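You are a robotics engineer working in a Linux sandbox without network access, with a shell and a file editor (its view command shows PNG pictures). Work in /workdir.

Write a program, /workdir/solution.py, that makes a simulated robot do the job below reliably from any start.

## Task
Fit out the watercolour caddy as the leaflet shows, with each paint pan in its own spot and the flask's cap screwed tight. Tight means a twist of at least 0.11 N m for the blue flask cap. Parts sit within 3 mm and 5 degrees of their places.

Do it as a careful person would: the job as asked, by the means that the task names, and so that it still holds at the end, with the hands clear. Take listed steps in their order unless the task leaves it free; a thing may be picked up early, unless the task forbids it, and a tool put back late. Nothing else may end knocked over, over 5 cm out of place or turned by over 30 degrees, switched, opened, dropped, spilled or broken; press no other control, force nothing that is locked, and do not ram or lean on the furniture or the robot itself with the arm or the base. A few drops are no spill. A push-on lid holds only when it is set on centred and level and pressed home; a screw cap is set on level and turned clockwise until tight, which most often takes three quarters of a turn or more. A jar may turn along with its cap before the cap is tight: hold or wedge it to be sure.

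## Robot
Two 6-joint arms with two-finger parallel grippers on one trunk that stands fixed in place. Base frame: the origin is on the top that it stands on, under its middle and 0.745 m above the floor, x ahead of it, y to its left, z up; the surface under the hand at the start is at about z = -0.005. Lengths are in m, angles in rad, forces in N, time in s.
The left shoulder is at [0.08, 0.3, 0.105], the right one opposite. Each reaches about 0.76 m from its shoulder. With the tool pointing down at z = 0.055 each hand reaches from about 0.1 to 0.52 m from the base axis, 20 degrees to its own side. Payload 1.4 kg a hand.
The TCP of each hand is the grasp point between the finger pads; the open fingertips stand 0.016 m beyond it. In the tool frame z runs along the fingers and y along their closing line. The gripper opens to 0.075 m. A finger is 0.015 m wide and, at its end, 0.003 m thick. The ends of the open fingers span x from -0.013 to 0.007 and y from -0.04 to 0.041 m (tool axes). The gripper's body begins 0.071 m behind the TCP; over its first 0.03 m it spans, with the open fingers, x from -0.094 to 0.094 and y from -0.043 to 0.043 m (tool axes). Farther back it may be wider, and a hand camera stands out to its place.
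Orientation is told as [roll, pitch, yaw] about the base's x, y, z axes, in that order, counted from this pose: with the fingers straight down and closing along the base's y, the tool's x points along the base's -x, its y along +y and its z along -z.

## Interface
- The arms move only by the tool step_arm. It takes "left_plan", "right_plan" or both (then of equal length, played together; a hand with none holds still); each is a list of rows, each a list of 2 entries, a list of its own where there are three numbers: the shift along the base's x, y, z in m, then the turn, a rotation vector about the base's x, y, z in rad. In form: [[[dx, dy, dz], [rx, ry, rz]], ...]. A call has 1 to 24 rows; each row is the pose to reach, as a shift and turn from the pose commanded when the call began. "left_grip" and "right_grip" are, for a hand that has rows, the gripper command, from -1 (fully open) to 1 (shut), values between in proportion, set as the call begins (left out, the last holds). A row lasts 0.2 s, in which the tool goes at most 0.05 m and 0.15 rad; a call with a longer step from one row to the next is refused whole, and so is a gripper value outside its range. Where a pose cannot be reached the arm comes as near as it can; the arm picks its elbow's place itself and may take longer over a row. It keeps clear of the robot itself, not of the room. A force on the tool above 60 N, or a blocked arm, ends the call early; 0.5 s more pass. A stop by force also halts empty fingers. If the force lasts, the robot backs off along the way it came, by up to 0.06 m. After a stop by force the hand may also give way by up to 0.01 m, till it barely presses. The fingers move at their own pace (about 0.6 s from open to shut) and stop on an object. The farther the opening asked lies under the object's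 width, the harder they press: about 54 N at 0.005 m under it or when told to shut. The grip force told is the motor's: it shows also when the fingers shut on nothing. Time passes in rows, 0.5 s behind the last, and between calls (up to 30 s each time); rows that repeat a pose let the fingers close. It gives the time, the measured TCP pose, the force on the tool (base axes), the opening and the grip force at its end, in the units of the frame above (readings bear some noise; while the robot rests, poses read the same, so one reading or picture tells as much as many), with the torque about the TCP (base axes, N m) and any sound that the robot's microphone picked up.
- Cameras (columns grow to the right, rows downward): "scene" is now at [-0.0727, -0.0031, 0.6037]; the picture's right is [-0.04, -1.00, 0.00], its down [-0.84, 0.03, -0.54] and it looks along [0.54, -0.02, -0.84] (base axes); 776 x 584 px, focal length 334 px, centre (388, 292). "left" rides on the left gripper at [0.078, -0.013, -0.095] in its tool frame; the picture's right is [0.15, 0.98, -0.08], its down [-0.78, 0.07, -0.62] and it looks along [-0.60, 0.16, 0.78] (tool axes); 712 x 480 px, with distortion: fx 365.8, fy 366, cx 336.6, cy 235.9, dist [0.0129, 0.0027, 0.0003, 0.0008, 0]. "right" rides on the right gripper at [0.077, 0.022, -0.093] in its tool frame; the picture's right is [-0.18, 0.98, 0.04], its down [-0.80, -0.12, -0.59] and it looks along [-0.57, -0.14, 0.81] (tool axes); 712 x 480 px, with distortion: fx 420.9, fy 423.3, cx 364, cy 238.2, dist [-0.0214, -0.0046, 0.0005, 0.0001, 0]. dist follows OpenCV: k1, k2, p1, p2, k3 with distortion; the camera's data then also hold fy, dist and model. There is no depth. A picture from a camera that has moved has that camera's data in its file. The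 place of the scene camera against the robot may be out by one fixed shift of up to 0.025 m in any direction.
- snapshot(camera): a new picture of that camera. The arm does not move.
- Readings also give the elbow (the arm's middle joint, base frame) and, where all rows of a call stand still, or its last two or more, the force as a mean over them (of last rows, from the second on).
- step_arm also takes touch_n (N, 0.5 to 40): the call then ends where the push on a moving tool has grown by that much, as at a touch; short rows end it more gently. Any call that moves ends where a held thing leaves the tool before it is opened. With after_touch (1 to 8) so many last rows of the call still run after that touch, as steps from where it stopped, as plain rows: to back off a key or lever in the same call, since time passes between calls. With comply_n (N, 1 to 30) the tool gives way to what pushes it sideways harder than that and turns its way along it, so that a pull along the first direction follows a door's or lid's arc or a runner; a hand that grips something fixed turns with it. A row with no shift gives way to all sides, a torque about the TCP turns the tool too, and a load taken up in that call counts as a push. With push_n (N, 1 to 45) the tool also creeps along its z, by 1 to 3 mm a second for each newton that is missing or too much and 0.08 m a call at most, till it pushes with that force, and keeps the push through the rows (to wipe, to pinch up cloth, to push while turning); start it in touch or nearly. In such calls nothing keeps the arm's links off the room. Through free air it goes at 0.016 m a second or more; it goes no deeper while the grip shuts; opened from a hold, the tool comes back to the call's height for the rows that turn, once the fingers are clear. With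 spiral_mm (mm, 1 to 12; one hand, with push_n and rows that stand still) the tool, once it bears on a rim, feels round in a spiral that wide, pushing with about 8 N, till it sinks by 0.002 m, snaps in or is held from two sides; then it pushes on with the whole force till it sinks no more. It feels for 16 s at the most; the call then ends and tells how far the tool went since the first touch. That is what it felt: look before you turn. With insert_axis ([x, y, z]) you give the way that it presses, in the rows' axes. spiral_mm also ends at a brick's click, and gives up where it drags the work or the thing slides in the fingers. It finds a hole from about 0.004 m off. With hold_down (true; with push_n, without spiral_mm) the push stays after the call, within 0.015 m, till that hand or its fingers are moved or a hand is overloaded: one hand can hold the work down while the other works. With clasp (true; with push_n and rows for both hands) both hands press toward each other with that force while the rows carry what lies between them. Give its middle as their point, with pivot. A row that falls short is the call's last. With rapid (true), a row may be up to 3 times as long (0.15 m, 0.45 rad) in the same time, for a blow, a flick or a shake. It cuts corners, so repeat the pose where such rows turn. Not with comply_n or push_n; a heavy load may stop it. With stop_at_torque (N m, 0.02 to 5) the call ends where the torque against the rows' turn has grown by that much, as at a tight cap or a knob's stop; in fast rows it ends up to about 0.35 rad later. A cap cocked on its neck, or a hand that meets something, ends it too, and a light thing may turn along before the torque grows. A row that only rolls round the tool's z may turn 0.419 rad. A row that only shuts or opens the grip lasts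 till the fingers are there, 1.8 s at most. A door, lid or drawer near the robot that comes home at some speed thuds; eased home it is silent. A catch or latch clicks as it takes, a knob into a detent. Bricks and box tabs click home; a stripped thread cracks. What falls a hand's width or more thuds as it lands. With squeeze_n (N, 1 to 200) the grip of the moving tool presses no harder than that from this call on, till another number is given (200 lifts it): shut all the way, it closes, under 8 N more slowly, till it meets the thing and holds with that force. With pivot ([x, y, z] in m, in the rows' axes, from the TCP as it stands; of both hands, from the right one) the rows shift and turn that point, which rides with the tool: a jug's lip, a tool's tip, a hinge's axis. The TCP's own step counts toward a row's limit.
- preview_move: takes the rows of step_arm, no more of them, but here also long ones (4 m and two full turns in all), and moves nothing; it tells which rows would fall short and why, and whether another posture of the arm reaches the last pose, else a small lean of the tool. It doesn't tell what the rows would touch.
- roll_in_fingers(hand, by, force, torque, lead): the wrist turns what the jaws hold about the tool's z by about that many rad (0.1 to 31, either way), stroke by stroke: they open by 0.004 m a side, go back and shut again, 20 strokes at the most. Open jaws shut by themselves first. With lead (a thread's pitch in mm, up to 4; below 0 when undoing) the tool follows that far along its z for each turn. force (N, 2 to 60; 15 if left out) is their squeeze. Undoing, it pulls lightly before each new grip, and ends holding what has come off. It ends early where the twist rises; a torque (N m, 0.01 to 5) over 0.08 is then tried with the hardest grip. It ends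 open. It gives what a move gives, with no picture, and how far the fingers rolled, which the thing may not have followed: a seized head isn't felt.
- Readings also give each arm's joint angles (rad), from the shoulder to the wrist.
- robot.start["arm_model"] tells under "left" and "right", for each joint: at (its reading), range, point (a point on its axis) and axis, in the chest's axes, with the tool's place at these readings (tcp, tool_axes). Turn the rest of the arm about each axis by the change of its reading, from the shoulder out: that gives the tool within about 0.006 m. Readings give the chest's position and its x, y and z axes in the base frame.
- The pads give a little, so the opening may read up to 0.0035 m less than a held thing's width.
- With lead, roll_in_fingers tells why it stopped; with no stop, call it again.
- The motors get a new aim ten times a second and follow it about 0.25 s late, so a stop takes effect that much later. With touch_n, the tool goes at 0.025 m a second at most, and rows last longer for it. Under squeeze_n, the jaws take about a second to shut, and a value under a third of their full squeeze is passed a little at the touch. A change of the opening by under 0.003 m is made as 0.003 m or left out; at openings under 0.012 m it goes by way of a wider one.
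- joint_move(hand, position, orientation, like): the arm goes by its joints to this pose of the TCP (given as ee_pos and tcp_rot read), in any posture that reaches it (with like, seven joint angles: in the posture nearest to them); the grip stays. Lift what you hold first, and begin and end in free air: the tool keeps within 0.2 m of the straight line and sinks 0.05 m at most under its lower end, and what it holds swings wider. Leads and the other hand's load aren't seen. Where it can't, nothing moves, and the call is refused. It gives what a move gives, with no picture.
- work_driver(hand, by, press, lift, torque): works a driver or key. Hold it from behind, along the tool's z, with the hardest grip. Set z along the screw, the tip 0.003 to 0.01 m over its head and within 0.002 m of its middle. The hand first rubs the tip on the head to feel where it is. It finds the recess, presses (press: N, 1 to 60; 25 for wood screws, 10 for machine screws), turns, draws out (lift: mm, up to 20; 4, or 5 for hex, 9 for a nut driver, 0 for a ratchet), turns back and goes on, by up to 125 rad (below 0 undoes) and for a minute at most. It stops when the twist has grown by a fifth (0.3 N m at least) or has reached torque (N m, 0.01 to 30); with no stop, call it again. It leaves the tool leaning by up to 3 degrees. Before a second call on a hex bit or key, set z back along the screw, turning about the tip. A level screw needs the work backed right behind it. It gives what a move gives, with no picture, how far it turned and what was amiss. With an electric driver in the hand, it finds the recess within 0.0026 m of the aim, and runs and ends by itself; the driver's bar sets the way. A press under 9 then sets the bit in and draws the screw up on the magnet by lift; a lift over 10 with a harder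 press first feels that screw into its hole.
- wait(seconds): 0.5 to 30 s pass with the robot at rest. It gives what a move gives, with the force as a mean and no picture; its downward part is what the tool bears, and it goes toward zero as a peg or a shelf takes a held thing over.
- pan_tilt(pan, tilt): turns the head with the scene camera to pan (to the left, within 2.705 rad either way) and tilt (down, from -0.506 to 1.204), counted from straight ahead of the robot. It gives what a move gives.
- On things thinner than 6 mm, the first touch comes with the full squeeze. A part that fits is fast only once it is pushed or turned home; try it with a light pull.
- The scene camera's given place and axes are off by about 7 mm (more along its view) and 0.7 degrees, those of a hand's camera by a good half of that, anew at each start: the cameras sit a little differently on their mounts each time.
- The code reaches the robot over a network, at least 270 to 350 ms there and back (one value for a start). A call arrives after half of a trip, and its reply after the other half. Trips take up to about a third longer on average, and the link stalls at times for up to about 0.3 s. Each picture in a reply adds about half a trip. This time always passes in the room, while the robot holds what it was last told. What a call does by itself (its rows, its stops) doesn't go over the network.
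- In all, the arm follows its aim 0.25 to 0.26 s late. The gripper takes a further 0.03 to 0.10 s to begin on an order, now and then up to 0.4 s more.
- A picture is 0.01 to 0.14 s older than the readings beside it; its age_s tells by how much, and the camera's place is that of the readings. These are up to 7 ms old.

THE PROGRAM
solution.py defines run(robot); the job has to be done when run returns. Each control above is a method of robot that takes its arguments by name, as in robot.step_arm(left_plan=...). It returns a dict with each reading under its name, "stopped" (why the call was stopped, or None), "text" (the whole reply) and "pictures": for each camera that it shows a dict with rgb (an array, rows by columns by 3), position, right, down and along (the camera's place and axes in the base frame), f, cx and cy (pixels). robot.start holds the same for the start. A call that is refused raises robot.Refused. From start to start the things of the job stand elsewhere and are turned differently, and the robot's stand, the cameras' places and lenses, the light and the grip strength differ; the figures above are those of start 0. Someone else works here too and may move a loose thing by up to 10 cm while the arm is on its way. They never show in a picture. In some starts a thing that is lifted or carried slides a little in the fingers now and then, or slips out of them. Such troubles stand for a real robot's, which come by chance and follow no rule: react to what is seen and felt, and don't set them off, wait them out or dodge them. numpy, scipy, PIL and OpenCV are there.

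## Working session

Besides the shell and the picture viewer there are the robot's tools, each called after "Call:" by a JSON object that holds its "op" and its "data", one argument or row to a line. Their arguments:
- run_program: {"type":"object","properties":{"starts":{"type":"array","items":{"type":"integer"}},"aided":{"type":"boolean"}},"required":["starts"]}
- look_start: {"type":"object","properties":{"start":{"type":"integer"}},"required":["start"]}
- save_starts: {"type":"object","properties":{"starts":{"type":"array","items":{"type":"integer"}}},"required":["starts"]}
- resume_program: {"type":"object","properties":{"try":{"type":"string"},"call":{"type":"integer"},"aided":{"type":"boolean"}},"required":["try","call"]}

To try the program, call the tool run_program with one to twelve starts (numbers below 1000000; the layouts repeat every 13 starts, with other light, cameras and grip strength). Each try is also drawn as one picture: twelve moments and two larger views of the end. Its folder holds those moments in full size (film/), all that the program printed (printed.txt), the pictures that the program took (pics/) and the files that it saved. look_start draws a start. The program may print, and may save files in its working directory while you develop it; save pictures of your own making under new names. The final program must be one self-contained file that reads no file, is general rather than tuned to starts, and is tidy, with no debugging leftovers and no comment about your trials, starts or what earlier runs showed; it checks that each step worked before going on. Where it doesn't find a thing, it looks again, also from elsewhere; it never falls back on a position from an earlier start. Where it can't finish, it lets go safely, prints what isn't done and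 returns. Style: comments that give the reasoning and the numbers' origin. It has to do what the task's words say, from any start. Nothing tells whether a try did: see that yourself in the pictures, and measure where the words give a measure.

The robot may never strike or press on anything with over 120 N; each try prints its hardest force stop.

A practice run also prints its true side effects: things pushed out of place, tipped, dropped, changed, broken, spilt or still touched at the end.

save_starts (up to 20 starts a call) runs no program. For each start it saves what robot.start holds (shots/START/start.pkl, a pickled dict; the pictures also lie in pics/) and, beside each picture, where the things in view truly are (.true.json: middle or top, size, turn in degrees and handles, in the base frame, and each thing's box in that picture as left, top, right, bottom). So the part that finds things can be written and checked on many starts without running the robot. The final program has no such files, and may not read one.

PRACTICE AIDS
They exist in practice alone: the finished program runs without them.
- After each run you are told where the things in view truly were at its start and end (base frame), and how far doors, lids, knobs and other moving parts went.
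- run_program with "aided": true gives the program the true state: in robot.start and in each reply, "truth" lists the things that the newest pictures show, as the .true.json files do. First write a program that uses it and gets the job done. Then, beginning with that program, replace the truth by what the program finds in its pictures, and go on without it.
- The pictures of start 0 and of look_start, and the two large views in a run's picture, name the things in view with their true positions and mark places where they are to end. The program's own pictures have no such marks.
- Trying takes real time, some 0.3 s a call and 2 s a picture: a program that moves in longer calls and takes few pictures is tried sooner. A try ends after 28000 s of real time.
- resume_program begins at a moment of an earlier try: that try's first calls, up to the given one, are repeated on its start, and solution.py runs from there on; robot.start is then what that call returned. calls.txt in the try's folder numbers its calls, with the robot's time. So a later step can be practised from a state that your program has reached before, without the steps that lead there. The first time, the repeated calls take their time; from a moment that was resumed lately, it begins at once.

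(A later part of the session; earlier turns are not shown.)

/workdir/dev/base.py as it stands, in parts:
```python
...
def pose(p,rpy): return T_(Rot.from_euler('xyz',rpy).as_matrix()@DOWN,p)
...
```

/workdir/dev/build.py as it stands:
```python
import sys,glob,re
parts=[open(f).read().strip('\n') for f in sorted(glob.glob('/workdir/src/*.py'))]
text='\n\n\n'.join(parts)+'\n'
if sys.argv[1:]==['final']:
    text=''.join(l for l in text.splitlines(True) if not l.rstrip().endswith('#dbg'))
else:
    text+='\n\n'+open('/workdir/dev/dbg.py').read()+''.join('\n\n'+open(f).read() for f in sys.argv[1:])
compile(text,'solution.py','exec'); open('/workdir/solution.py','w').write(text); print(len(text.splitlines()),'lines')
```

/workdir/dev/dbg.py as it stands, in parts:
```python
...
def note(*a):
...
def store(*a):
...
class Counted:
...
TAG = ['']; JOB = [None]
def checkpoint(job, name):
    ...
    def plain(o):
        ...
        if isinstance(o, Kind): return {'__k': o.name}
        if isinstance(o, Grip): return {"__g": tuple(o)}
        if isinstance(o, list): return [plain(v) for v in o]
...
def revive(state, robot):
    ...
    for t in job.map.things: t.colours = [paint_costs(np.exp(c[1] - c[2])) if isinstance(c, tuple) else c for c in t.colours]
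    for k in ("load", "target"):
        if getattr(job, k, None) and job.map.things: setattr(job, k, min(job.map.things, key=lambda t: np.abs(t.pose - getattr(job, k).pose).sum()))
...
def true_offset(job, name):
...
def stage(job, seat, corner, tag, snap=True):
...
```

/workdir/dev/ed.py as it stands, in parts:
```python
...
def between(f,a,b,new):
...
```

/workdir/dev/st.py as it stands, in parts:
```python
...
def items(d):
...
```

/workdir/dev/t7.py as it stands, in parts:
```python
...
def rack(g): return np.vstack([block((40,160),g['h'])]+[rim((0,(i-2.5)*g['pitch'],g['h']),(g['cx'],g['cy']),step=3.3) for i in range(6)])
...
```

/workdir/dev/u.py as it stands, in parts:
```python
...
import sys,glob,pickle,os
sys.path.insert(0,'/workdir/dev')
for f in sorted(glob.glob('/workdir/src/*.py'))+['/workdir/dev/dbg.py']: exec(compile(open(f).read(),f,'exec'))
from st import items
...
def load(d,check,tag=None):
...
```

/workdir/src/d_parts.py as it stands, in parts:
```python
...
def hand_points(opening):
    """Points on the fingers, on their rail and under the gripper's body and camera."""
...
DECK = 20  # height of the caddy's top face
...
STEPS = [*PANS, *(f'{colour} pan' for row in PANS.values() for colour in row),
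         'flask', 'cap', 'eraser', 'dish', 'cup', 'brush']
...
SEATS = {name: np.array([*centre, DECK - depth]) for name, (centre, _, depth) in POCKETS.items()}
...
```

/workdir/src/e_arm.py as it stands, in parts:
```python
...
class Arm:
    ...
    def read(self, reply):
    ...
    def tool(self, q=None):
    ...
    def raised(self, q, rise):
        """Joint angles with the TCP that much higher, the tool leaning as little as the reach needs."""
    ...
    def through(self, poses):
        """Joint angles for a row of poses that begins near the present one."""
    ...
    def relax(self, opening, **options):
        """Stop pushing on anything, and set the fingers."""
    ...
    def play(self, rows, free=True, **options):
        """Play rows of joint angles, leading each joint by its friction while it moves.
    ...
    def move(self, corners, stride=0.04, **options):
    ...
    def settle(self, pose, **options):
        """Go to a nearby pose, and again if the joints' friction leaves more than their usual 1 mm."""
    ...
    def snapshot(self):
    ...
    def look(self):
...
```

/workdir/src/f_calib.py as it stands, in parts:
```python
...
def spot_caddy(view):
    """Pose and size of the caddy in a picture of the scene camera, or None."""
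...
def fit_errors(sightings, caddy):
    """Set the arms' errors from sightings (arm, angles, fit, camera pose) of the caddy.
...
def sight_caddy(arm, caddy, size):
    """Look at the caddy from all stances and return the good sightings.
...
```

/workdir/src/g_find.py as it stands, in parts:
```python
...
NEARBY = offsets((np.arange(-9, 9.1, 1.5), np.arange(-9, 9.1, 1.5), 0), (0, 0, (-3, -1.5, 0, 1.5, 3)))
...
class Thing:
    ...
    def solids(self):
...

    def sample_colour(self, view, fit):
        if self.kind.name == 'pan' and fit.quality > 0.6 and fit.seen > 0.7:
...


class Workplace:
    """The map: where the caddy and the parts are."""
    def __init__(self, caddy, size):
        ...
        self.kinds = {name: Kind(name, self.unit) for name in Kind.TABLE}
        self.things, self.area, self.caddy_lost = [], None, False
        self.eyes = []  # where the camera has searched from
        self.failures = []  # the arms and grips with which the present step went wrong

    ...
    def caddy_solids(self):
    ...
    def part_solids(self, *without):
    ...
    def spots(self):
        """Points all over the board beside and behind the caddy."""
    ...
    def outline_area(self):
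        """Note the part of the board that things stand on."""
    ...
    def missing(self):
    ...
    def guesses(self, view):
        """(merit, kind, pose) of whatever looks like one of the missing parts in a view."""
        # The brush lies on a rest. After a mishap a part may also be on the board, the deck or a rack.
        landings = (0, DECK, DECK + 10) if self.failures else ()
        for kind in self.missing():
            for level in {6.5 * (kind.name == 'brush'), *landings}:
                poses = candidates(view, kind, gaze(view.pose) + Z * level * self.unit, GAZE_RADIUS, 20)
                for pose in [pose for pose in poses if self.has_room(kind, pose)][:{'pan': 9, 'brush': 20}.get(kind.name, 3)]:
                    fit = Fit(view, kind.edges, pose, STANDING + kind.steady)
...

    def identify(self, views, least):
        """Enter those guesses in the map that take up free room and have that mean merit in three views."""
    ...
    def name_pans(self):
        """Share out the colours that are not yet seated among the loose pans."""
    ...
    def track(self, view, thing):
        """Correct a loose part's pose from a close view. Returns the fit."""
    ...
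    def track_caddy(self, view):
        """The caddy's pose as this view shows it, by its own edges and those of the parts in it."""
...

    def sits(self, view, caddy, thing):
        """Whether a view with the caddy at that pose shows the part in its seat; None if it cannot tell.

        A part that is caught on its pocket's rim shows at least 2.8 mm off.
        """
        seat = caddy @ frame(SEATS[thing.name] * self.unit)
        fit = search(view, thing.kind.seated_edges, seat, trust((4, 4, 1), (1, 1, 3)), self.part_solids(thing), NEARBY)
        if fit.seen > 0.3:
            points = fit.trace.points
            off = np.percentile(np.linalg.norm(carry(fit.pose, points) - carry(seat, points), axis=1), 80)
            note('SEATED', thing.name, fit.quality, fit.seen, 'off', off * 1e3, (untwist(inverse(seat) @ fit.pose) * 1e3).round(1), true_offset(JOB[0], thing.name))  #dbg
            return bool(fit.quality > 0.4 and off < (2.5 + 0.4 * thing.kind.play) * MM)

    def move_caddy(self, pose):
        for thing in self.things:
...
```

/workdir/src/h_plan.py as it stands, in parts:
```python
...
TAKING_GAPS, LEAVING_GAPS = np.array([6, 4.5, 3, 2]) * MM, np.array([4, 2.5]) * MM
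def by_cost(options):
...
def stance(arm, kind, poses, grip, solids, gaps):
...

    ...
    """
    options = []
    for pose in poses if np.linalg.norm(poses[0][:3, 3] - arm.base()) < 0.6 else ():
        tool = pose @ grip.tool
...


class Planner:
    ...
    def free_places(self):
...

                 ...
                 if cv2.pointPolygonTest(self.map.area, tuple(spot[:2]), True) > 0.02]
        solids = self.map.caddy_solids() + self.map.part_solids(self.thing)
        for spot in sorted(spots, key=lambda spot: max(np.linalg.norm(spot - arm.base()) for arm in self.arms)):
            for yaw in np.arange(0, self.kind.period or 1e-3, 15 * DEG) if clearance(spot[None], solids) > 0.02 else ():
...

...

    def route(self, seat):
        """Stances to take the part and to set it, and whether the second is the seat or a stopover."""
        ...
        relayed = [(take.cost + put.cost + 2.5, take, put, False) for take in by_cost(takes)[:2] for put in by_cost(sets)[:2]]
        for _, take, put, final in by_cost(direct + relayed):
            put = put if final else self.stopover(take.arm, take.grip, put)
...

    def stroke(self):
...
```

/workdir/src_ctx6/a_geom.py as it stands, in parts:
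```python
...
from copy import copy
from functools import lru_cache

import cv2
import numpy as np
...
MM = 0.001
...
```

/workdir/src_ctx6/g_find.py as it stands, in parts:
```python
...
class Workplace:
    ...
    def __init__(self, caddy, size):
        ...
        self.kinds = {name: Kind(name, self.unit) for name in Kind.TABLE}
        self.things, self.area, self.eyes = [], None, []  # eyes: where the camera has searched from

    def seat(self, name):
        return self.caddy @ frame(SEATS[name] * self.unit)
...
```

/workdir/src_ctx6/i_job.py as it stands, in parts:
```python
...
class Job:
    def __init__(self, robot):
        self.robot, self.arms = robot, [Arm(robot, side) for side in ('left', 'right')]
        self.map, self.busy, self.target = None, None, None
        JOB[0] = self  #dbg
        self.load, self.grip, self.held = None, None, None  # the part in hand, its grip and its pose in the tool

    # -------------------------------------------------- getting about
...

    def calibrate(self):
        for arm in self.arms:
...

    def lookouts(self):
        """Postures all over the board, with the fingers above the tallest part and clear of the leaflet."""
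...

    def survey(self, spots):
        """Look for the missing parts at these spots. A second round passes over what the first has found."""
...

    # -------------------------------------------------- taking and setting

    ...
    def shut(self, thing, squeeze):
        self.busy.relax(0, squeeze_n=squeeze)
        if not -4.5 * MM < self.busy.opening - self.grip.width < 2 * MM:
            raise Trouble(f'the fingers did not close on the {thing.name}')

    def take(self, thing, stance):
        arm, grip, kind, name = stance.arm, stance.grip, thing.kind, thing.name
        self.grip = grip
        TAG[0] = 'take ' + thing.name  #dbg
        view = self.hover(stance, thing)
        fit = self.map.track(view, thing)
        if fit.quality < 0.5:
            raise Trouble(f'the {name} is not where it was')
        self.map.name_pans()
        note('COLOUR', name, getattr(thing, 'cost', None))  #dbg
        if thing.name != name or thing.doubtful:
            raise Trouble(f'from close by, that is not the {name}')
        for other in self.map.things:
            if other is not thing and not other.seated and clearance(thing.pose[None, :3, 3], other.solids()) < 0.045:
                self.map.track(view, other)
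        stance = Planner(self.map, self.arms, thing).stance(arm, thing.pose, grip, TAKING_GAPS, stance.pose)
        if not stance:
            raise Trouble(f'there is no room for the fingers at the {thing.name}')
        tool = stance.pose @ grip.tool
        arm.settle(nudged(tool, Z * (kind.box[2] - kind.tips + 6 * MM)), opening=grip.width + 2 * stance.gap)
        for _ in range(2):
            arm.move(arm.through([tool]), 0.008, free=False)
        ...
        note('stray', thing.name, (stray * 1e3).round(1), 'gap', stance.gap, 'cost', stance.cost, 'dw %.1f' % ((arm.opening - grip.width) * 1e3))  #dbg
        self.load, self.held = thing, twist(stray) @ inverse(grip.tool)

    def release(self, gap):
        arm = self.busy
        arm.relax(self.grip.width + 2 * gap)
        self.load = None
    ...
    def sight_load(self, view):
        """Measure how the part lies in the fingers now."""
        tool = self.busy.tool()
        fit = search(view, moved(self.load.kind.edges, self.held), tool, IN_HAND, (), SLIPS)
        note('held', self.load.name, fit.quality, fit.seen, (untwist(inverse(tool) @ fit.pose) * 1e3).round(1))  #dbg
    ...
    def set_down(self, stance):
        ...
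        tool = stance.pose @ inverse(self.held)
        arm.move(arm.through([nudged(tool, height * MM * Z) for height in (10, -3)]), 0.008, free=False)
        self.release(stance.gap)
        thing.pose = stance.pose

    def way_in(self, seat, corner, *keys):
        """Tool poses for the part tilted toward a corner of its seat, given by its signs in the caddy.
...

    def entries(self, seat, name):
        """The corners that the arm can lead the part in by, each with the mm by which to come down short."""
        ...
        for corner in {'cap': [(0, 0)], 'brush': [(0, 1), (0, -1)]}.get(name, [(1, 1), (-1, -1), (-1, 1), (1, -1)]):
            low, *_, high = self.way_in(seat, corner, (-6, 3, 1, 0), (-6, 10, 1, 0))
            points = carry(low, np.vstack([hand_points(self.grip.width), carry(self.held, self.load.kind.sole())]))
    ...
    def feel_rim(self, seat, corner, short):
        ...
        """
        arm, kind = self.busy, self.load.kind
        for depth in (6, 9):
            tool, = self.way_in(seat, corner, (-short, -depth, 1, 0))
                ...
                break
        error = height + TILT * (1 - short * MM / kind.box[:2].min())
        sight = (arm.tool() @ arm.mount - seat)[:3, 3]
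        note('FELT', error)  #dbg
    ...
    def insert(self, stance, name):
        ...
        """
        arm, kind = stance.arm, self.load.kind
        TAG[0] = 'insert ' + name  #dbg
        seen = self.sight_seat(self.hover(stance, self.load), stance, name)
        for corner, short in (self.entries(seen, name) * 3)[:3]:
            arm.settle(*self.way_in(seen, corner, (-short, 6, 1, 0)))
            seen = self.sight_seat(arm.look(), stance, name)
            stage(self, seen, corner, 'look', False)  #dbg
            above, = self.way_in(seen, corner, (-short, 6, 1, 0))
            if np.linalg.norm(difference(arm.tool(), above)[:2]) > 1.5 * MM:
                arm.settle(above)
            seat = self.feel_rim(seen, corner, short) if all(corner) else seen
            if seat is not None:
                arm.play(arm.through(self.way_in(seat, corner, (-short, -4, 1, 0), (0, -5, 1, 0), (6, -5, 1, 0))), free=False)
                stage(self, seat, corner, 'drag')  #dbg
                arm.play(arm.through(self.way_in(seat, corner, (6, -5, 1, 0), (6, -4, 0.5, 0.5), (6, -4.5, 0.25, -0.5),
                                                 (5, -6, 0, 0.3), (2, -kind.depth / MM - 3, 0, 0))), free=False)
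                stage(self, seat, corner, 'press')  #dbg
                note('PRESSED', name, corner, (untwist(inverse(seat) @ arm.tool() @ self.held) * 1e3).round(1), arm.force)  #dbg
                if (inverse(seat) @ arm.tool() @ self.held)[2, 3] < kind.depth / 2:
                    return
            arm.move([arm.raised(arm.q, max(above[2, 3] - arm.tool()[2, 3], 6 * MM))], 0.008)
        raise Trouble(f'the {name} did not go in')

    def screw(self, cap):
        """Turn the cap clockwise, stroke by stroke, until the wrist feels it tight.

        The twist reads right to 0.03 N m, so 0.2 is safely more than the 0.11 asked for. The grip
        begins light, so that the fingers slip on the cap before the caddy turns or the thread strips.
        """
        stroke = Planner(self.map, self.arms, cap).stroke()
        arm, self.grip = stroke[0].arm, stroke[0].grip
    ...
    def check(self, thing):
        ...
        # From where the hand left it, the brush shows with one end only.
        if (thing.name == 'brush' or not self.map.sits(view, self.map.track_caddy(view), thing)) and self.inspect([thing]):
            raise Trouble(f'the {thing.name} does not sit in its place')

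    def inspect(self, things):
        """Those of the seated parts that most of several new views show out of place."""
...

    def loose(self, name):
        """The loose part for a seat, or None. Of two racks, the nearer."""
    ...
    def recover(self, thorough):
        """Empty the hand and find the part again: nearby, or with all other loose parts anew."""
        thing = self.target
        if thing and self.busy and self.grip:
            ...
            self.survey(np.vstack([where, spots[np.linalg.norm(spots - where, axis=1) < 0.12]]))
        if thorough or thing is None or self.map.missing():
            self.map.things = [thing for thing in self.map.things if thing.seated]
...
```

```bash
cd /workdir; cat > /tmp/e3.py <<'EOF'
import sys; sys.path.insert(0,'/workdir/dev'); from ed import *
f='g_find.py'
sub(f,"""        # The brush lies on a rest. After a mishap a part may also be on the board, the deck or a rack.
        landings = (0, DECK, DECK + 10) if self.failures else ()
        for kind in self.missing():
            for level in {6.5 * (kind.name == 'brush'), *landings}:
""","""        for kind in self.missing():
            # The brush lies on a rest. A part that got lost may also be on the deck or on a rack.
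            for level in {6.5 * (kind.name == 'brush'), *(0, DECK, DECK + 10) * (kind is self.lost_kind)}:
""")
sub(f,"""        self.things, self.area, self.caddy_lost = [], None, False
        self.eyes = []  # where the camera has searched from
""","""        self.things, self.area, self.eyes = [], None, []  # eyes: where the camera has searched from
        self.caddy_lost, self.lost_kind, self.bumps = False, None, []  # bumps: solids that were felt but not seen
""")
between(f,"    def sits(self","    def move_caddy",
'''    def sits(self, view, caddy, thing):
        """Whether a view with the caddy at that pose shows the part in its seat; None if it cannot tell.

        A part that is caught on its pocket's rim shows at least 2.8 mm off.
        """
        seat = caddy @ frame(SEATS[thing.name] * self.unit)
        fit = search(view, thing.kind.seated_edges, seat, trust((4, 4, 1), (1, 1, 3)), self.part_solids(thing), NEARBY)
        if fit.seen > 0.3:
            points = fit.trace.points
            off = np.percentile(np.linalg.norm(carry(fit.pose, points) - carry(seat, points), axis=1), 80)
            note('SEATED', thing.name, fit.quality, fit.seen, 'off', off * 1e3, (untwist(inverse(seat) @ fit.pose) * 1e3).round(1), true_offset(JOB[0], thing.name))  #dbg
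            return bool(fit.quality > 0.4 and off < (2.5 + 0.4 * thing.kind.play) * MM)

''')
sub('h_plan.py',"solids = self.map.caddy_solids() + self.map.part_solids(self.thing)\n","solids = self.map.caddy_solids() + self.map.part_solids(self.thing) + self.map.bumps\n")

f='i_job.py'
sub(f,"""        self.map, self.busy, self.target = None, None, None
        JOB[0] = self  #dbg
        self.load, self.grip, self.held = None, None, None  # the part in hand, its grip and its pose in the tool
""","""        self.map, self.busy, self.target, self.undone = None, None, None, list(STEPS)
        JOB[0] = self  #dbg
        # The part in hand, its grip, its pose in the tool and the stance in which it was taken.
        self.load, self.grip, self.held, self.origin = None, None, None, None
""")
between(f,"    def calibrate(self)","    def lookouts",
'''    def spot(self):
        """Pose and size of the caddy by the scene camera, with the arms out of its way."""
        for arm in self.arms:
            self.park(arm)
        for pan, tilt in ((0, 1.0), (0.3, 0.9), (-0.3, 0.9), (0, 1.2)):
            self.robot.pan_tilt(pan=pan, tilt=tilt)
            found = spot_caddy(View(self.robot.snapshot(camera='scene')['pictures']['scene']))
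            if found:
                return found
        raise Trouble('the caddy is not to be seen')

    def calibrate(self):
        (caddy, size), sightings = self.spot(), []
        self.truth0 = self.robot.truth  #dbg
        for arm in self.arms:
            self.busy = arm
            sightings += sight_caddy(arm, caddy, size)
            self.park(arm)
        if np.abs(difference(caddy, self.spot()[0]) / np.repeat((8 * MM, 2 * DEG), 3)).max() > 1:
            raise Trouble('the caddy was moved meanwhile')
        self.map = Workplace(caddy, size * fit_errors(sightings, caddy)[0])

''')
between(f,"    def survey(self","    # -------------------------------------------------- taking",
'''    def survey(self, spots, least=0.62):
        """Look for the missing parts at these spots. A second round passes over what the first has found."""
        TAG[0] = 'survey'  #dbg
        views = self.look_at(spots, 3)
        for _ in range(2):
            self.map.identify(views, least)

    def find_all(self):
        """Search the whole board for the loose parts; while any is missing, again from other places.

        True parts have a merit of 0.65 or more and phantoms mostly of under 0.55; the bar sinks between these.
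        """
        self.map.things = [thing for thing in self.map.things if thing.seated or thing.caught]
        for least in (0.62, 0.59, 0.56):
            if self.map.missing():
                self.survey(self.map.spots(), least)

''')
sub(f,"""        if not -4.5 * MM < self.busy.opening - self.grip.width < 2 * MM:
""","""        if not -4.5 * MM < self.busy.opening - self.grip.width < 2 * MM:
            thing.seated = False
""")
between(f,"    def take(self","        tool = stance.pose @ grip.tool\n        arm.settle",
'''    def take(self, thing, stance):
        arm, grip, kind, name = stance.arm, stance.grip, thing.kind, thing.name
        self.grip = grip
        TAG[0] = 'take ' + thing.name  #dbg
        view = self.hover(stance, thing)
        # A part that is caught in its seat stands askew and fits no picture, but the fingers will find it.
        if self.map.track(view, thing).quality < 0.5 and not thing.caught:
            raise Trouble(f'the {name} is not where it was')
        thing.caught = False
        self.map.name_pans()
        note('COLOUR', name, getattr(thing, 'cost', None))  #dbg
        if thing.name != name or thing.doubtful:
            raise Trouble(f'from close by, that is not the {name}')
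        hand = carry(stance.pose @ grip.tool, hand_points(grip.width + 2 * stance.gap))
        for other in self.map.things:
            if other is not thing and not other.seated and clearance(hand, other.solids()) < 15 * MM:
                self.map.track(view, other)
        stance = Planner(self.map, self.arms, thing).stance(arm, thing.pose, grip, TAKING_GAPS, stance.pose)
        if not stance:
            raise Trouble(f'there is no room for the fingers at the {thing.name}')
''')
sub(f,"self.load, self.held = thing, twist(stray) @ inverse(grip.tool)","self.load, self.held, self.origin = thing, twist(stray) @ inverse(grip.tool), stance")
sub(f,"""        tool = self.busy.tool()
        fit = search(view, moved(self.load.kind.edges, self.held), tool, IN_HAND, (), SLIPS)""","""        tool, kind = self.busy.tool(), self.load.kind
        fit = search(view, moved(kind.edges, self.held), tool, IN_HAND + kind.steady, (), SLIPS)""")
sub(f,"""for height in (10, -3)]), 0.008, free=False)
""","""for height in (10, -3)]), 0.008, free=False)
        if arm.tool()[2, 3] - tool[2, 3] > 7 * MM:
            self.map.bumps += thing.kind.solids(stance.pose)
            raise Trouble(f'something lies where the {thing.name} was to be put down')
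""")
sub(f,"""        options = []
        for corner in {'cap'""","""        options, fence = [], self.load.kind.fence
        for corner in {'cap'""")
sub(f,"(-6, 3, 1, 0), (-6, 10, 1, 0))","(-6, fence + 3, 1, 0), (-6, fence + 10, 1, 0))")
sub(f,"""        arm, kind = self.busy, self.load.kind
        for depth in (6, 9):""","""        arm = self.busy
        for depth in (6, 9):""")
sub(f,"""        error = height + TILT * (1 - short * MM / kind.box[:2].min())
""","""        error = height + 0.8 * TILT  # the rim meets the underside about that far above its lowest point
""")
between(f,"        arm, kind = stance.arm, self.load.kind\n        TAG[0] = 'insert","    def screw",
'''        arm, kind = stance.arm, self.load.kind
        TAG[0] = 'insert ' + name  #dbg
        seen, floor = self.sight_seat(self.hover(stance, self.load), stance, name), -kind.depth / MM
        for corner, short in (self.entries(seen, name) * 3)[:3]:
            start = (-short, kind.fence + 6, 1, 0)
            arm.settle(*self.way_in(seen, corner, start))
            seen = self.sight_seat(arm.look(), stance, name)
            stage(self, seen, corner, 'look', False)  #dbg
            above, = self.way_in(seen, corner, start)
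            if np.linalg.norm(difference(arm.tool(), above)[:2]) > 1.5 * MM:
                arm.settle(above)
            seat = self.feel_rim(seen, corner, short) if any(corner) else seen
            if seat is not None:
                self.lead(seat, corner, (-short, -4, 1, 0), (0, -5, 1, 0), (6, -5.5, 1, 0))
                stage(self, seat, corner, 'drag')  #dbg
                left = self.lead(seat, corner, (6, -5.5, 1, 0), (6, -6.5, 0.5, 0.5), (6, -7.5, 0.25, -0.5),
                                 (5, -8.5, 0, 0.3), (0, floor - 4, 0, 0))
                stage(self, seat, corner, 'press')  #dbg
                if left > 1.5:
                    left = self.lead(seat, corner, (0, floor - 4, 0, 0), (-1, floor - 6, 0, 0.5), (1, floor - 8, 0, -0.5),
                                     (0, floor - 8, 0, 0))
                    stage(self, seat, corner, 'press2')  #dbg
                note('PRESSED', name, corner, (untwist(inverse(seat) @ arm.tool() @ self.held) * 1e3).round(1), arm.force)  #dbg
                # Level and 2.5 mm under the rim, it is in the pocket; the height is good to 3 mm at worst.
                if left < max(-floor - 2.5, 3):
                    return
            arm.move([arm.raised(arm.q, max(above[2, 3] - arm.tool()[2, 3], 6 * MM))], 0.008)
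        raise Trouble(f'the {name} did not go in')

''')
sub(f,'''    def entries(self''','''    def lead(self, seat, corner, *keys):
        """Lead the part through these keys, in touch. Returns how many mm it is then above its seat."""
        self.busy.play(self.busy.through(self.way_in(seat, corner, *keys)), free=False)
        return (inverse(seat) @ self.busy.tool() @ self.held)[2, 3] / MM

    def entries(self''')
sub(f,"""        if (thing.name == 'brush' or not self.map.sits(view, self.map.track_caddy(view), thing)) and self.inspect([thing]):
            raise Trouble(f'the {thing.name} does not sit in its place')
""","""        if (thing.name == 'brush' or not self.map.sits(view, self.map.track_caddy(view), thing)) and self.inspect([thing]):
            thing.unseat()
            raise Trouble(f'the {thing.name} does not sit in its place')
""")
sub('g_find.py',"""    def sample_colour(""",'''    def unseat(self):
        """Note that it is caught half way in and has to be taken up again. A screwed cap must not be pulled."""
        if self.name != 'cap':
            self.seated, self.caught, self.pose = False, True, nudged(self.pose, Z * self.kind.depth / 2)

    def sample_colour(''')
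between(f,"    def loose(self",None,
'''    def part_for(self, name):
        """The part for a seat, or None. Of two loose racks, the nearer."""
        return min((thing for thing in self.map.things if thing.name in (name, name.split()[-1])
                    and thing.name != 'pan' and not thing.doubtful),
                   key=lambda thing: np.linalg.norm(thing.pose[:3, 3] - self.map.seat(name)[:3, 3]), default=None)

    def fit_in(self, name):
        self.target = thing = self.part_for(name)
        if thing is None:
            raise Trouble(f'the {name} is not to be seen')
        for stopovers in count():
            if thing.seated:
                break
            take, put, final = Planner(self.map, self.arms, thing).route(self.map.seat(name), stopovers < 2)
            note('ROUTE', name, take.arm.side, final, take.cost, put.cost, take.grip.label)  #dbg
            self.take(thing, take)
            if final:
                self.insert(put, name)
                thing.pose, thing.name, thing.seated = self.map.seat(name), name, True
                self.release(put.gap)
            else:
                self.set_down(put)
        if name == 'cap':
            self.screw(thing)
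        self.check(thing)

    def let_go(self):
        """Put what is in the hand on free board, or else back where it was, and lift the hand clear."""
        arm = self.busy
        if self.load:
            arm.relax(0)
            if arm.opening > self.grip.width - 4.5 * MM:
                return self.set_down(Planner(self.map, self.arms, self.load).stopover(arm, self.grip) or self.origin)
            self.load.pose, self.load = upright(arm.tool()[:3, 3] * (1, 1, 0)), None
        if arm:
            arm.relax(arm.opening + 5 * MM)
            arm.move([arm.raised(arm.q, rise * (0.1 - arm.tool()[2, 3])) for rise in (0.3, 1)], 0.015)

    def recover(self, thorough):
        """Empty the hand and find the part again: nearby, or with all other loose parts anew."""
        thing, self.target = self.target, None
        if thing and self.busy and self.grip:
            self.map.failures.append((self.busy.side, self.grip.label))
        if self.map.caddy_lost:
            self.map.move_caddy(self.spot()[0])
        self.let_go()
        if thing in self.map.things and not (thing.seated or thing.caught):
            self.map.things.remove(thing)
            self.map.lost_kind, where, spots = thing.kind, thing.pose[:3, 3] * (1, 1, 0), self.map.spots()
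            # It can have been moved by 0.1 m.
            self.survey(np.vstack([where, spots[np.linalg.norm(spots - where, axis=1) < 0.12]]))
        if thorough or self.map.missing():
            self.find_all()

    def persist(self, what, action):
        """Try an action up to five times, tidying up in between."""
        for attempt in range(5):
            try:
                if attempt and self.map:
                    self.recover(attempt > 1)
                return action()
            except Trouble as trouble:
                print(f'While {what}: {trouble}.')
                note('TROUBLE', trouble); self.map and checkpoint(self, 'trouble')  #dbg
        raise Trouble(f'{what} did not succeed')

    def review(self):
        """Look over the finished caddy, and put back on the list what two inspections find out of place.

        The racks and the flask hardly show by now, but what they carry tells where they are.
        """
        suspects = [thing for thing in self.map.things if thing.kind.name not in ('rack', 'flask')]
        for _ in range(2):
            suspects = suspects and self.inspect(suspects)
        for thing in suspects:
            thing.unseat()
        self.undone = sorted((thing.name for thing in suspects), key=STEPS.index)

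    def prepare(self):
        self.persist('measuring the caddy', self.calibrate)
        checkpoint(self, 'calib'); self.robot.pan_tilt(pan=2.0, tilt=0.0); self.robot.snapshot(camera='scene')  #dbg
        self.persist('searching the board', self.find_all)
        self.map.outline_area()
        checkpoint(self, 'survey')  #dbg

    def assemble(self):
        for _ in range(2):
            for name in list(self.undone):
                self.map.failures = []
                self.persist(f'fitting the {name}', lambda: self.fit_in(name))
                self.undone.remove(name)
                checkpoint(self, name)  #dbg
            TAG[0] = 'final'  #dbg
            self.persist('looking the caddy over', self.review)
            if not self.undone:
                return

    def withdraw(self):
        self.let_go()
        if self.busy:
            self.park(self.busy)


def run(robot):
    job = Job(robot)
    try:
        job.prepare()
        job.assemble()
    except Exception as reason:  # whatever went wrong, the hand must still let go
        print(f'Giving up: {reason}.')
        import traceback; traceback.print_exc()  #dbg
    try:
        job.withdraw()
    except Trouble as reason:
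        print(f'The hands may not be clear: {reason}.')
    print('Not done: ' + ', '.join(job.undone) if job.undone else 'The caddy is fitted out.')
''')
sub('a_geom.py',"from functools import lru_cache\n","from functools import lru_cache\nfrom itertools import count\n")
s=open('/workdir/src/a_geom.py').read()
open('/workdir/src/a_geom.py','w').write('''"""Fit out the watercolour caddy as its leaflet shows.

Everything is located by fitting edge models to pictures. First each arm looks at the caddy from
ten sides, which tells its joints' errors and the size of things. Then the hand cameras search the
board. Each part is taken after a close look, measured in the fingers together with its seat, led
in by touch and checked by eye; what only the other arm can set goes by way of a free place on the
board. After any mishap the hand is emptied, the part is searched for and the step is tried again.
"""
'''+s)
f='h_plan.py'
sub(f,"def route(self, seat):","def route(self, seat, may_stop_over):")
sub(f,"by_cost(direct + relayed)","by_cost(direct + relayed * may_stop_over)")
EOF
python3 /tmp/e3.py
cat > dev/x3.py <<'EOF'
_run = run
def run(robot):
    cv2.setNumThreads(1); _run(Counted(robot))
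EOF
python3 - <<'EOF'
s=open('/workdir/dev/dbg.py').read()
s=s.replace("    for k in (\"load\", \"target\"):","""    for t in job.map.things: t.__dict__.setdefault('caught', False)
    for k, v in dict(caddy_lost=False, lost_kind=None, bumps=[], failures=[]).items(): job.map.__dict__.setdefault(k, v)
    job.__dict__.setdefault('undone', [n for n in STEPS if not any(t.seated and t.name == n for t in job.map.things)]); job.__dict__.setdefault('origin', None)
    for k in (\"load\", \"target\"):""")
s=s.replace("""        if isinstance(o, Grip): return""","""        if isinstance(o, Stance): return None
        if isinstance(o, Grip): return""")
open('/workdir/dev/dbg.py','w').write(s)
EOF
cat > dev/t36.py <<'EOF'
from u import *
import u,time; u.note=lambda *a:None
seen=set()
for d in sorted(glob.glob('/workdir/runs/0[12]*_start*'))[::-1]:
    n=int(d.split('start')[1])
    if n%13 in seen or not os.path.exists(d+'/store.pkl'): continue
    st=[it for it in items(d) if it[1]=='check' and it[2]=='survey']
    if not st: continue
    try: job=revive(st[0][3],None)
    except Exception as e: print(d,e); continue
    m=job.map
    if m.missing(): continue
    seen.add(n%13); out=[]; t0=time.time()
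    if not hasattr(m,'leaflet'): m.leaflet=Workplace(m.caddy,1).leaflet
    m.outline_area(); m.name_pans()
    for name in STEPS:
        t=job.part_for(name)
        for k in range(3):
            try: take,put,final=Planner(m,job.arms,t).route(m.seat(name),k<2)
            except Trouble as e: out.append('!!!'+name); final=True; take=None
            if take and (not final or take.cost>2 or put.cost>2.5): out.append('%s%s %s %.1f/%.1f g%.1f'%('' if final else '>',name.split()[0],take.arm.side[0],take.cost,put.cost,take.gap*1e3))
            if final: t.pose,t.name,t.seated=m.seat(name),name,True; break
            t.pose=put.pose
        if name=='cap': s=Planner(m,job.arms,t).stroke(); out.append('stroke %d %s'%(len(s),s[0].grip.label))
    print(d[-11:],round(time.time()-t0),'; '.join(out),flush=True)
EOF
cd dev; timeout 560 python3 t36.py 2>&1 | cut -c1-600 | head -40
```

```text
022_start70 5 >near r 0.5/0.6 g6.0; >purple r 0.4/0.6 g6.0; >blue r 0.5/0.6 g6.0; >teal r 0.4/0.6 g6.0; >brown r 0.4/0.6 g6.0; stroke 30 (0, 0); >dish r 0.3/0.6 g6.0
022_start69 7 >near r 0.6/0.6 g6.0; >purple r 0.6/0.6 g6.0; >blue r 0.5/0.6 g6.0; >beige r 0.6/0.6 g6.0; >brown r 1.0/0.6 g4.5; >cap r 0.4/0.6 g6.0; stroke 30 (0, 0); >eraser r 0.5/0.7 g6.0; >dish r 0.4/0.6 g6.0
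022_start68 5 >near r 1.6/0.7 g3.0; >yellow r 0.6/0.6 g6.0; >red l 1.4/1.2 g6.0; >pink r 0.4/0.6 g6.0; flask r 1.0/2.6 g6.0; stroke 30 (0, 0); >eraser r 0.4/0.6 g6.0; >dish r 0.4/0.6 g6.0; brush l 1.0/2.7 g6.0
022_start67 6 >near r 0.5/0.7 g6.0; >teal r 0.5/0.7 g6.0; >beige r 0.5/0.7 g6.0; >black r 0.4/0.7 g6.0; stroke 30 (0, 0); >eraser r 0.4/0.6 g6.0; >dish r 0.9/0.6 g6.0
022_start66 6 >near r 0.5/0.6 g6.0; >yellow r 0.4/0.7 g6.0; >pink r 0.4/0.6 g6.0; >green r 0.6/0.7 g6.0; >beige r 0.8/0.6 g6.0; stroke 30 (0, 0.25); >dish r 0.4/0.6 g6.0
022_start65 6 >near r 0.6/0.6 g6.0; >pink r 0.4/0.7 g6.0; >purple r 0.6/0.6 g6.0; >green r 0.4/0.6 g6.0; >grey r 0.4/0.6 g6.0; stroke 27 (0, 0.25); >dish r 1.1/1.3 g6.0
```

```bash
cd /workdir; python3 - <<'EOF'
import sys; sys.path.insert(0,'/workdir/dev'); from ed import *
sub('i_job.py',"thing, self.target = self.target, None","thing = self.target")
sub('i_job.py',"if thorough or self.map.missing():","if thorough or thing is None or self.map.missing():")
EOF
python3 dev/build.py dev/x3.py; python3 -m pyflakes solution.py 2>&1 | head
```

```text
1812 lines
python3.13: No module named pyflakes
```

Call:
{"op": "run_program", "data": {
  "starts": [71],
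  "aided": true
}}

```text
start 71: the program ran to its end; ended at 1773 s after 842 calls; force stops 0; side effects: none; picture: runs/025_start71/film.png
truly, at the start (base frame, m): walnut watercolour caddy middle [0.259, 0.251, 0.018], turned -77.0 degrees; black pan rack middle [0.405, 0.296, 0.01], turned 106.0 degrees; black pan rack middle [0.464, -0.057, 0.01], turned 97.0 degrees; yellow paint pan middle [0.407, -0.039, 0.01], turned 66.0 degrees; red paint pan middle [0.253, 0.436, 0.01], turned 131.0 degrees; pink paint pan middle [0.369, -0.081, 0.01], turned 78.0 degrees; purple paint pan middle [0.301, -0.024, 0.01], turned 50.0 degrees; blue paint pan middle [0.284, 0.485, 0.01], turned 174.0 degrees; teal paint pan middle [0.389, 0.004, 0.01], turned -78.0 degrees; green paint pan middle [0.188, 0.44, 0.01], turned -153.0 degrees; beige paint pan middle [0.359, -0.034, 0.01], turned -5.0 degrees; brown paint pan middle [0.312, -0.072, 0.01], turned -75.0 degrees; grey paint pan middle [0.221, 0.474, 0.01], turned 16.0 degrees; black paint pan middle [0.306, 0.435, 0.01], turned -172.0 degrees; square water flask middle [0.431, -0.158, 0.032], turned 16.0 degrees; small rinsing cup middle [0.511, -0.169, 0.02], turned 174.0 degrees
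truly, at the end (base frame, m): walnut watercolour caddy middle [0.261, 0.257, 0.018], turned -77.0 degrees; twin mixing dish middle [0.203, 0.325, 0.024], turned -77.0 degrees; red wash brush middle [0.178, 0.24, 0.03], turned 13.0 degrees; watercolour parts board middle [0.319, 0.146, 0.002], turned -77.0 degrees; small canvas middle [0.229, 0.886, 0.12], turned 10.0 degrees
While fitting the pink pan: the pink pan did not go in.
The cap is tight at 0.24 N m.
While fitting the dish: the dish is not where it was.
While fitting the brush: the brush is not where it was.
The caddy is fitted out.
```

```bash
cd /workdir; python3 dev/sumr.py 025; grep -n "FELT\|PRESSED" runs/025_start71/notes.txt | cut -c1-130 | sed 's/^[0-9]*://' | head -70
```

```text
== 025_start71 routes 28 presses 25 repeated ['dish', 'pink pan'] turns 31 ['[821] CHECKPOINT brush cpu 93 t 1723']
    [279] TROUBLE the pink pan did not go in
    [675] TROUBLE the dish is not where it was
    [783] TROUBLE the brush is not where it was
    ['[838] VOTES [4. 6. 7. 6. 4. 7. 4. 4. 6. 5. 5. 5. 5. 6. 7. 7. 6.]']
[130] FELT 0.21
[132] PRESSED far rack (1, 1) [-0.3 -0.5 -0.2  3.2  7.5  0.5] [1.2 1.3 1.9]
[167] FELT -0.15
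[169] PRESSED near rack (1, 1) [-1.5 -0.7  0.9  2.8 11.3  3. ] [-1.7  0.4  2.1]
[190] FELT 1.002
[192] PRESSED yellow pan (1, 1) [-0.4 -0.6 -0.  -4.5  6.3  0.3] [-0.2  0.3  3.9]
[215] FELT -3.089
[218] PRESSED orange pan (1, 1) [-0.3 -1.   2.3  1.6  9.7  0. ] [-0.5 -2.4  7.9]
[238] FELT -1.9
[241] PRESSED red pan (1, 1) [-1.  -0.3  2.7 -0.7 15.2  2. ] [-1.8 -0.4  8.9]
[261] FELT -0.528
[264] PRESSED pink pan (1, 1) [ 1.2 -1.   4.4  5.3  9.4  2.3] [-0.6 -1.5  9.7]
[268] FELT -0.506
[271] PRESSED pink pan (-1, 1) [-3.8 -0.1  4.8  7.6 24.3  1.3] [-1.6 -0.6  9.5]
[275] FELT -0.243
[278] PRESSED pink pan (-1, -1) [-0.1  1.5  3.8  6.4 11.4 -0.8] [ 0.8 -0.8 10.1]
[310] FELT 2.289
[312] PRESSED pink pan (1, 1) [-0.9 -0.3 -0.4  4.5  2.9  6.3] [1.6 0.6 3.8]
[333] FELT -2.077
[335] PRESSED purple pan (1, 1) [-0.5 -0.3 -0.6 -2.6  8.7  2.8] [-1.2  0.   3. ]
[353] FELT -2.274
[356] PRESSED blue pan (1, 1) [-1.5 -0.5  1.9  2.8 11.6  1.1] [ 0.6 -2.   7.6]
[376] FELT 0.837
[379] PRESSED teal pan (1, 1) [-0.  -0.3  2.2 -0.7 -5.3 -3.7] [ 0.8 -0.8 11.1]
[398] FELT -2.655
[401] PRESSED green pan (1, 1) [ -1.7  -2.5   2.  -13.7   4.6  -4.1] [ 0.4 -3.1  8.4]
[418] FELT 0.385
[420] PRESSED beige pan (1, 1) [-0.9  0.5  0.   6.3  3.4  2.6] [0.3 0.1 2.7]
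[439] FELT -2.213
[441] PRESSED brown pan (1, 1) [-1.2 -0.  -0.2 -0.9  8.9  4.2] [ 0.7 -0.7  1.9]
[460] FELT -2.5
[462] PRESSED grey pan (1, 1) [-1.3  0.7  1.2  9.2  4.8  2.6] [-1.5 -0.6  3.6]
[480] FELT -2.721
[483] PRESSED black pan (1, 1) [ 0.   0.5  2.7  6.8  6.7 -8.7] [-0.7 -1.7  9.7]
[518] FELT 0.591
[520] PRESSED flask (1, 1) [-0.1 -0.4 -0.6 -6.4 -5.4  4.8] [ 1.1 -1.   3. ]
[558] PRESSED cap (0, 0) [-0.9  0.1  2.5 14.5  1.9  1.1] [-1.4 -0.4  6.9]
[662] FELT 0.761
[664] PRESSED eraser (1, 1) [-0.2  0.7  0.1  2.7  1.2 -0.2] [0.  0.4 2.2]
[723] FELT 0.006
[726] PRESSED dish (1, 1) [-1.4 -0.8  4.6  0.   2.3 -5.2] [-1.7  1.8 15.8]
[732] FELT 0.378
[735] PRESSED dish (-1, -1) [  1.9  -0.9   3.5   0.1 -14.2  -9.1] [-3.   1.8 13.5]
[744] FELT -0.368
[746] PRESSED dish (-1, 1) [-0.5 -1.   0.5 -4.1  0.6 -2. ] [-0.6  0.8  5.3]
[771] FELT 1.026
[773] PRESSED cup (-1, -1) [ 0.1  1.2  0.3  4.7 -0.5 -5.8] [-0.2  0.8  0.1]
[807] FELT -3.691
[809] PRESSED brush (0, 1) [ 1.7 -0.5  0.6 -4.5 -4.1  2.8] [-1.6 -1.9  5.8]
```

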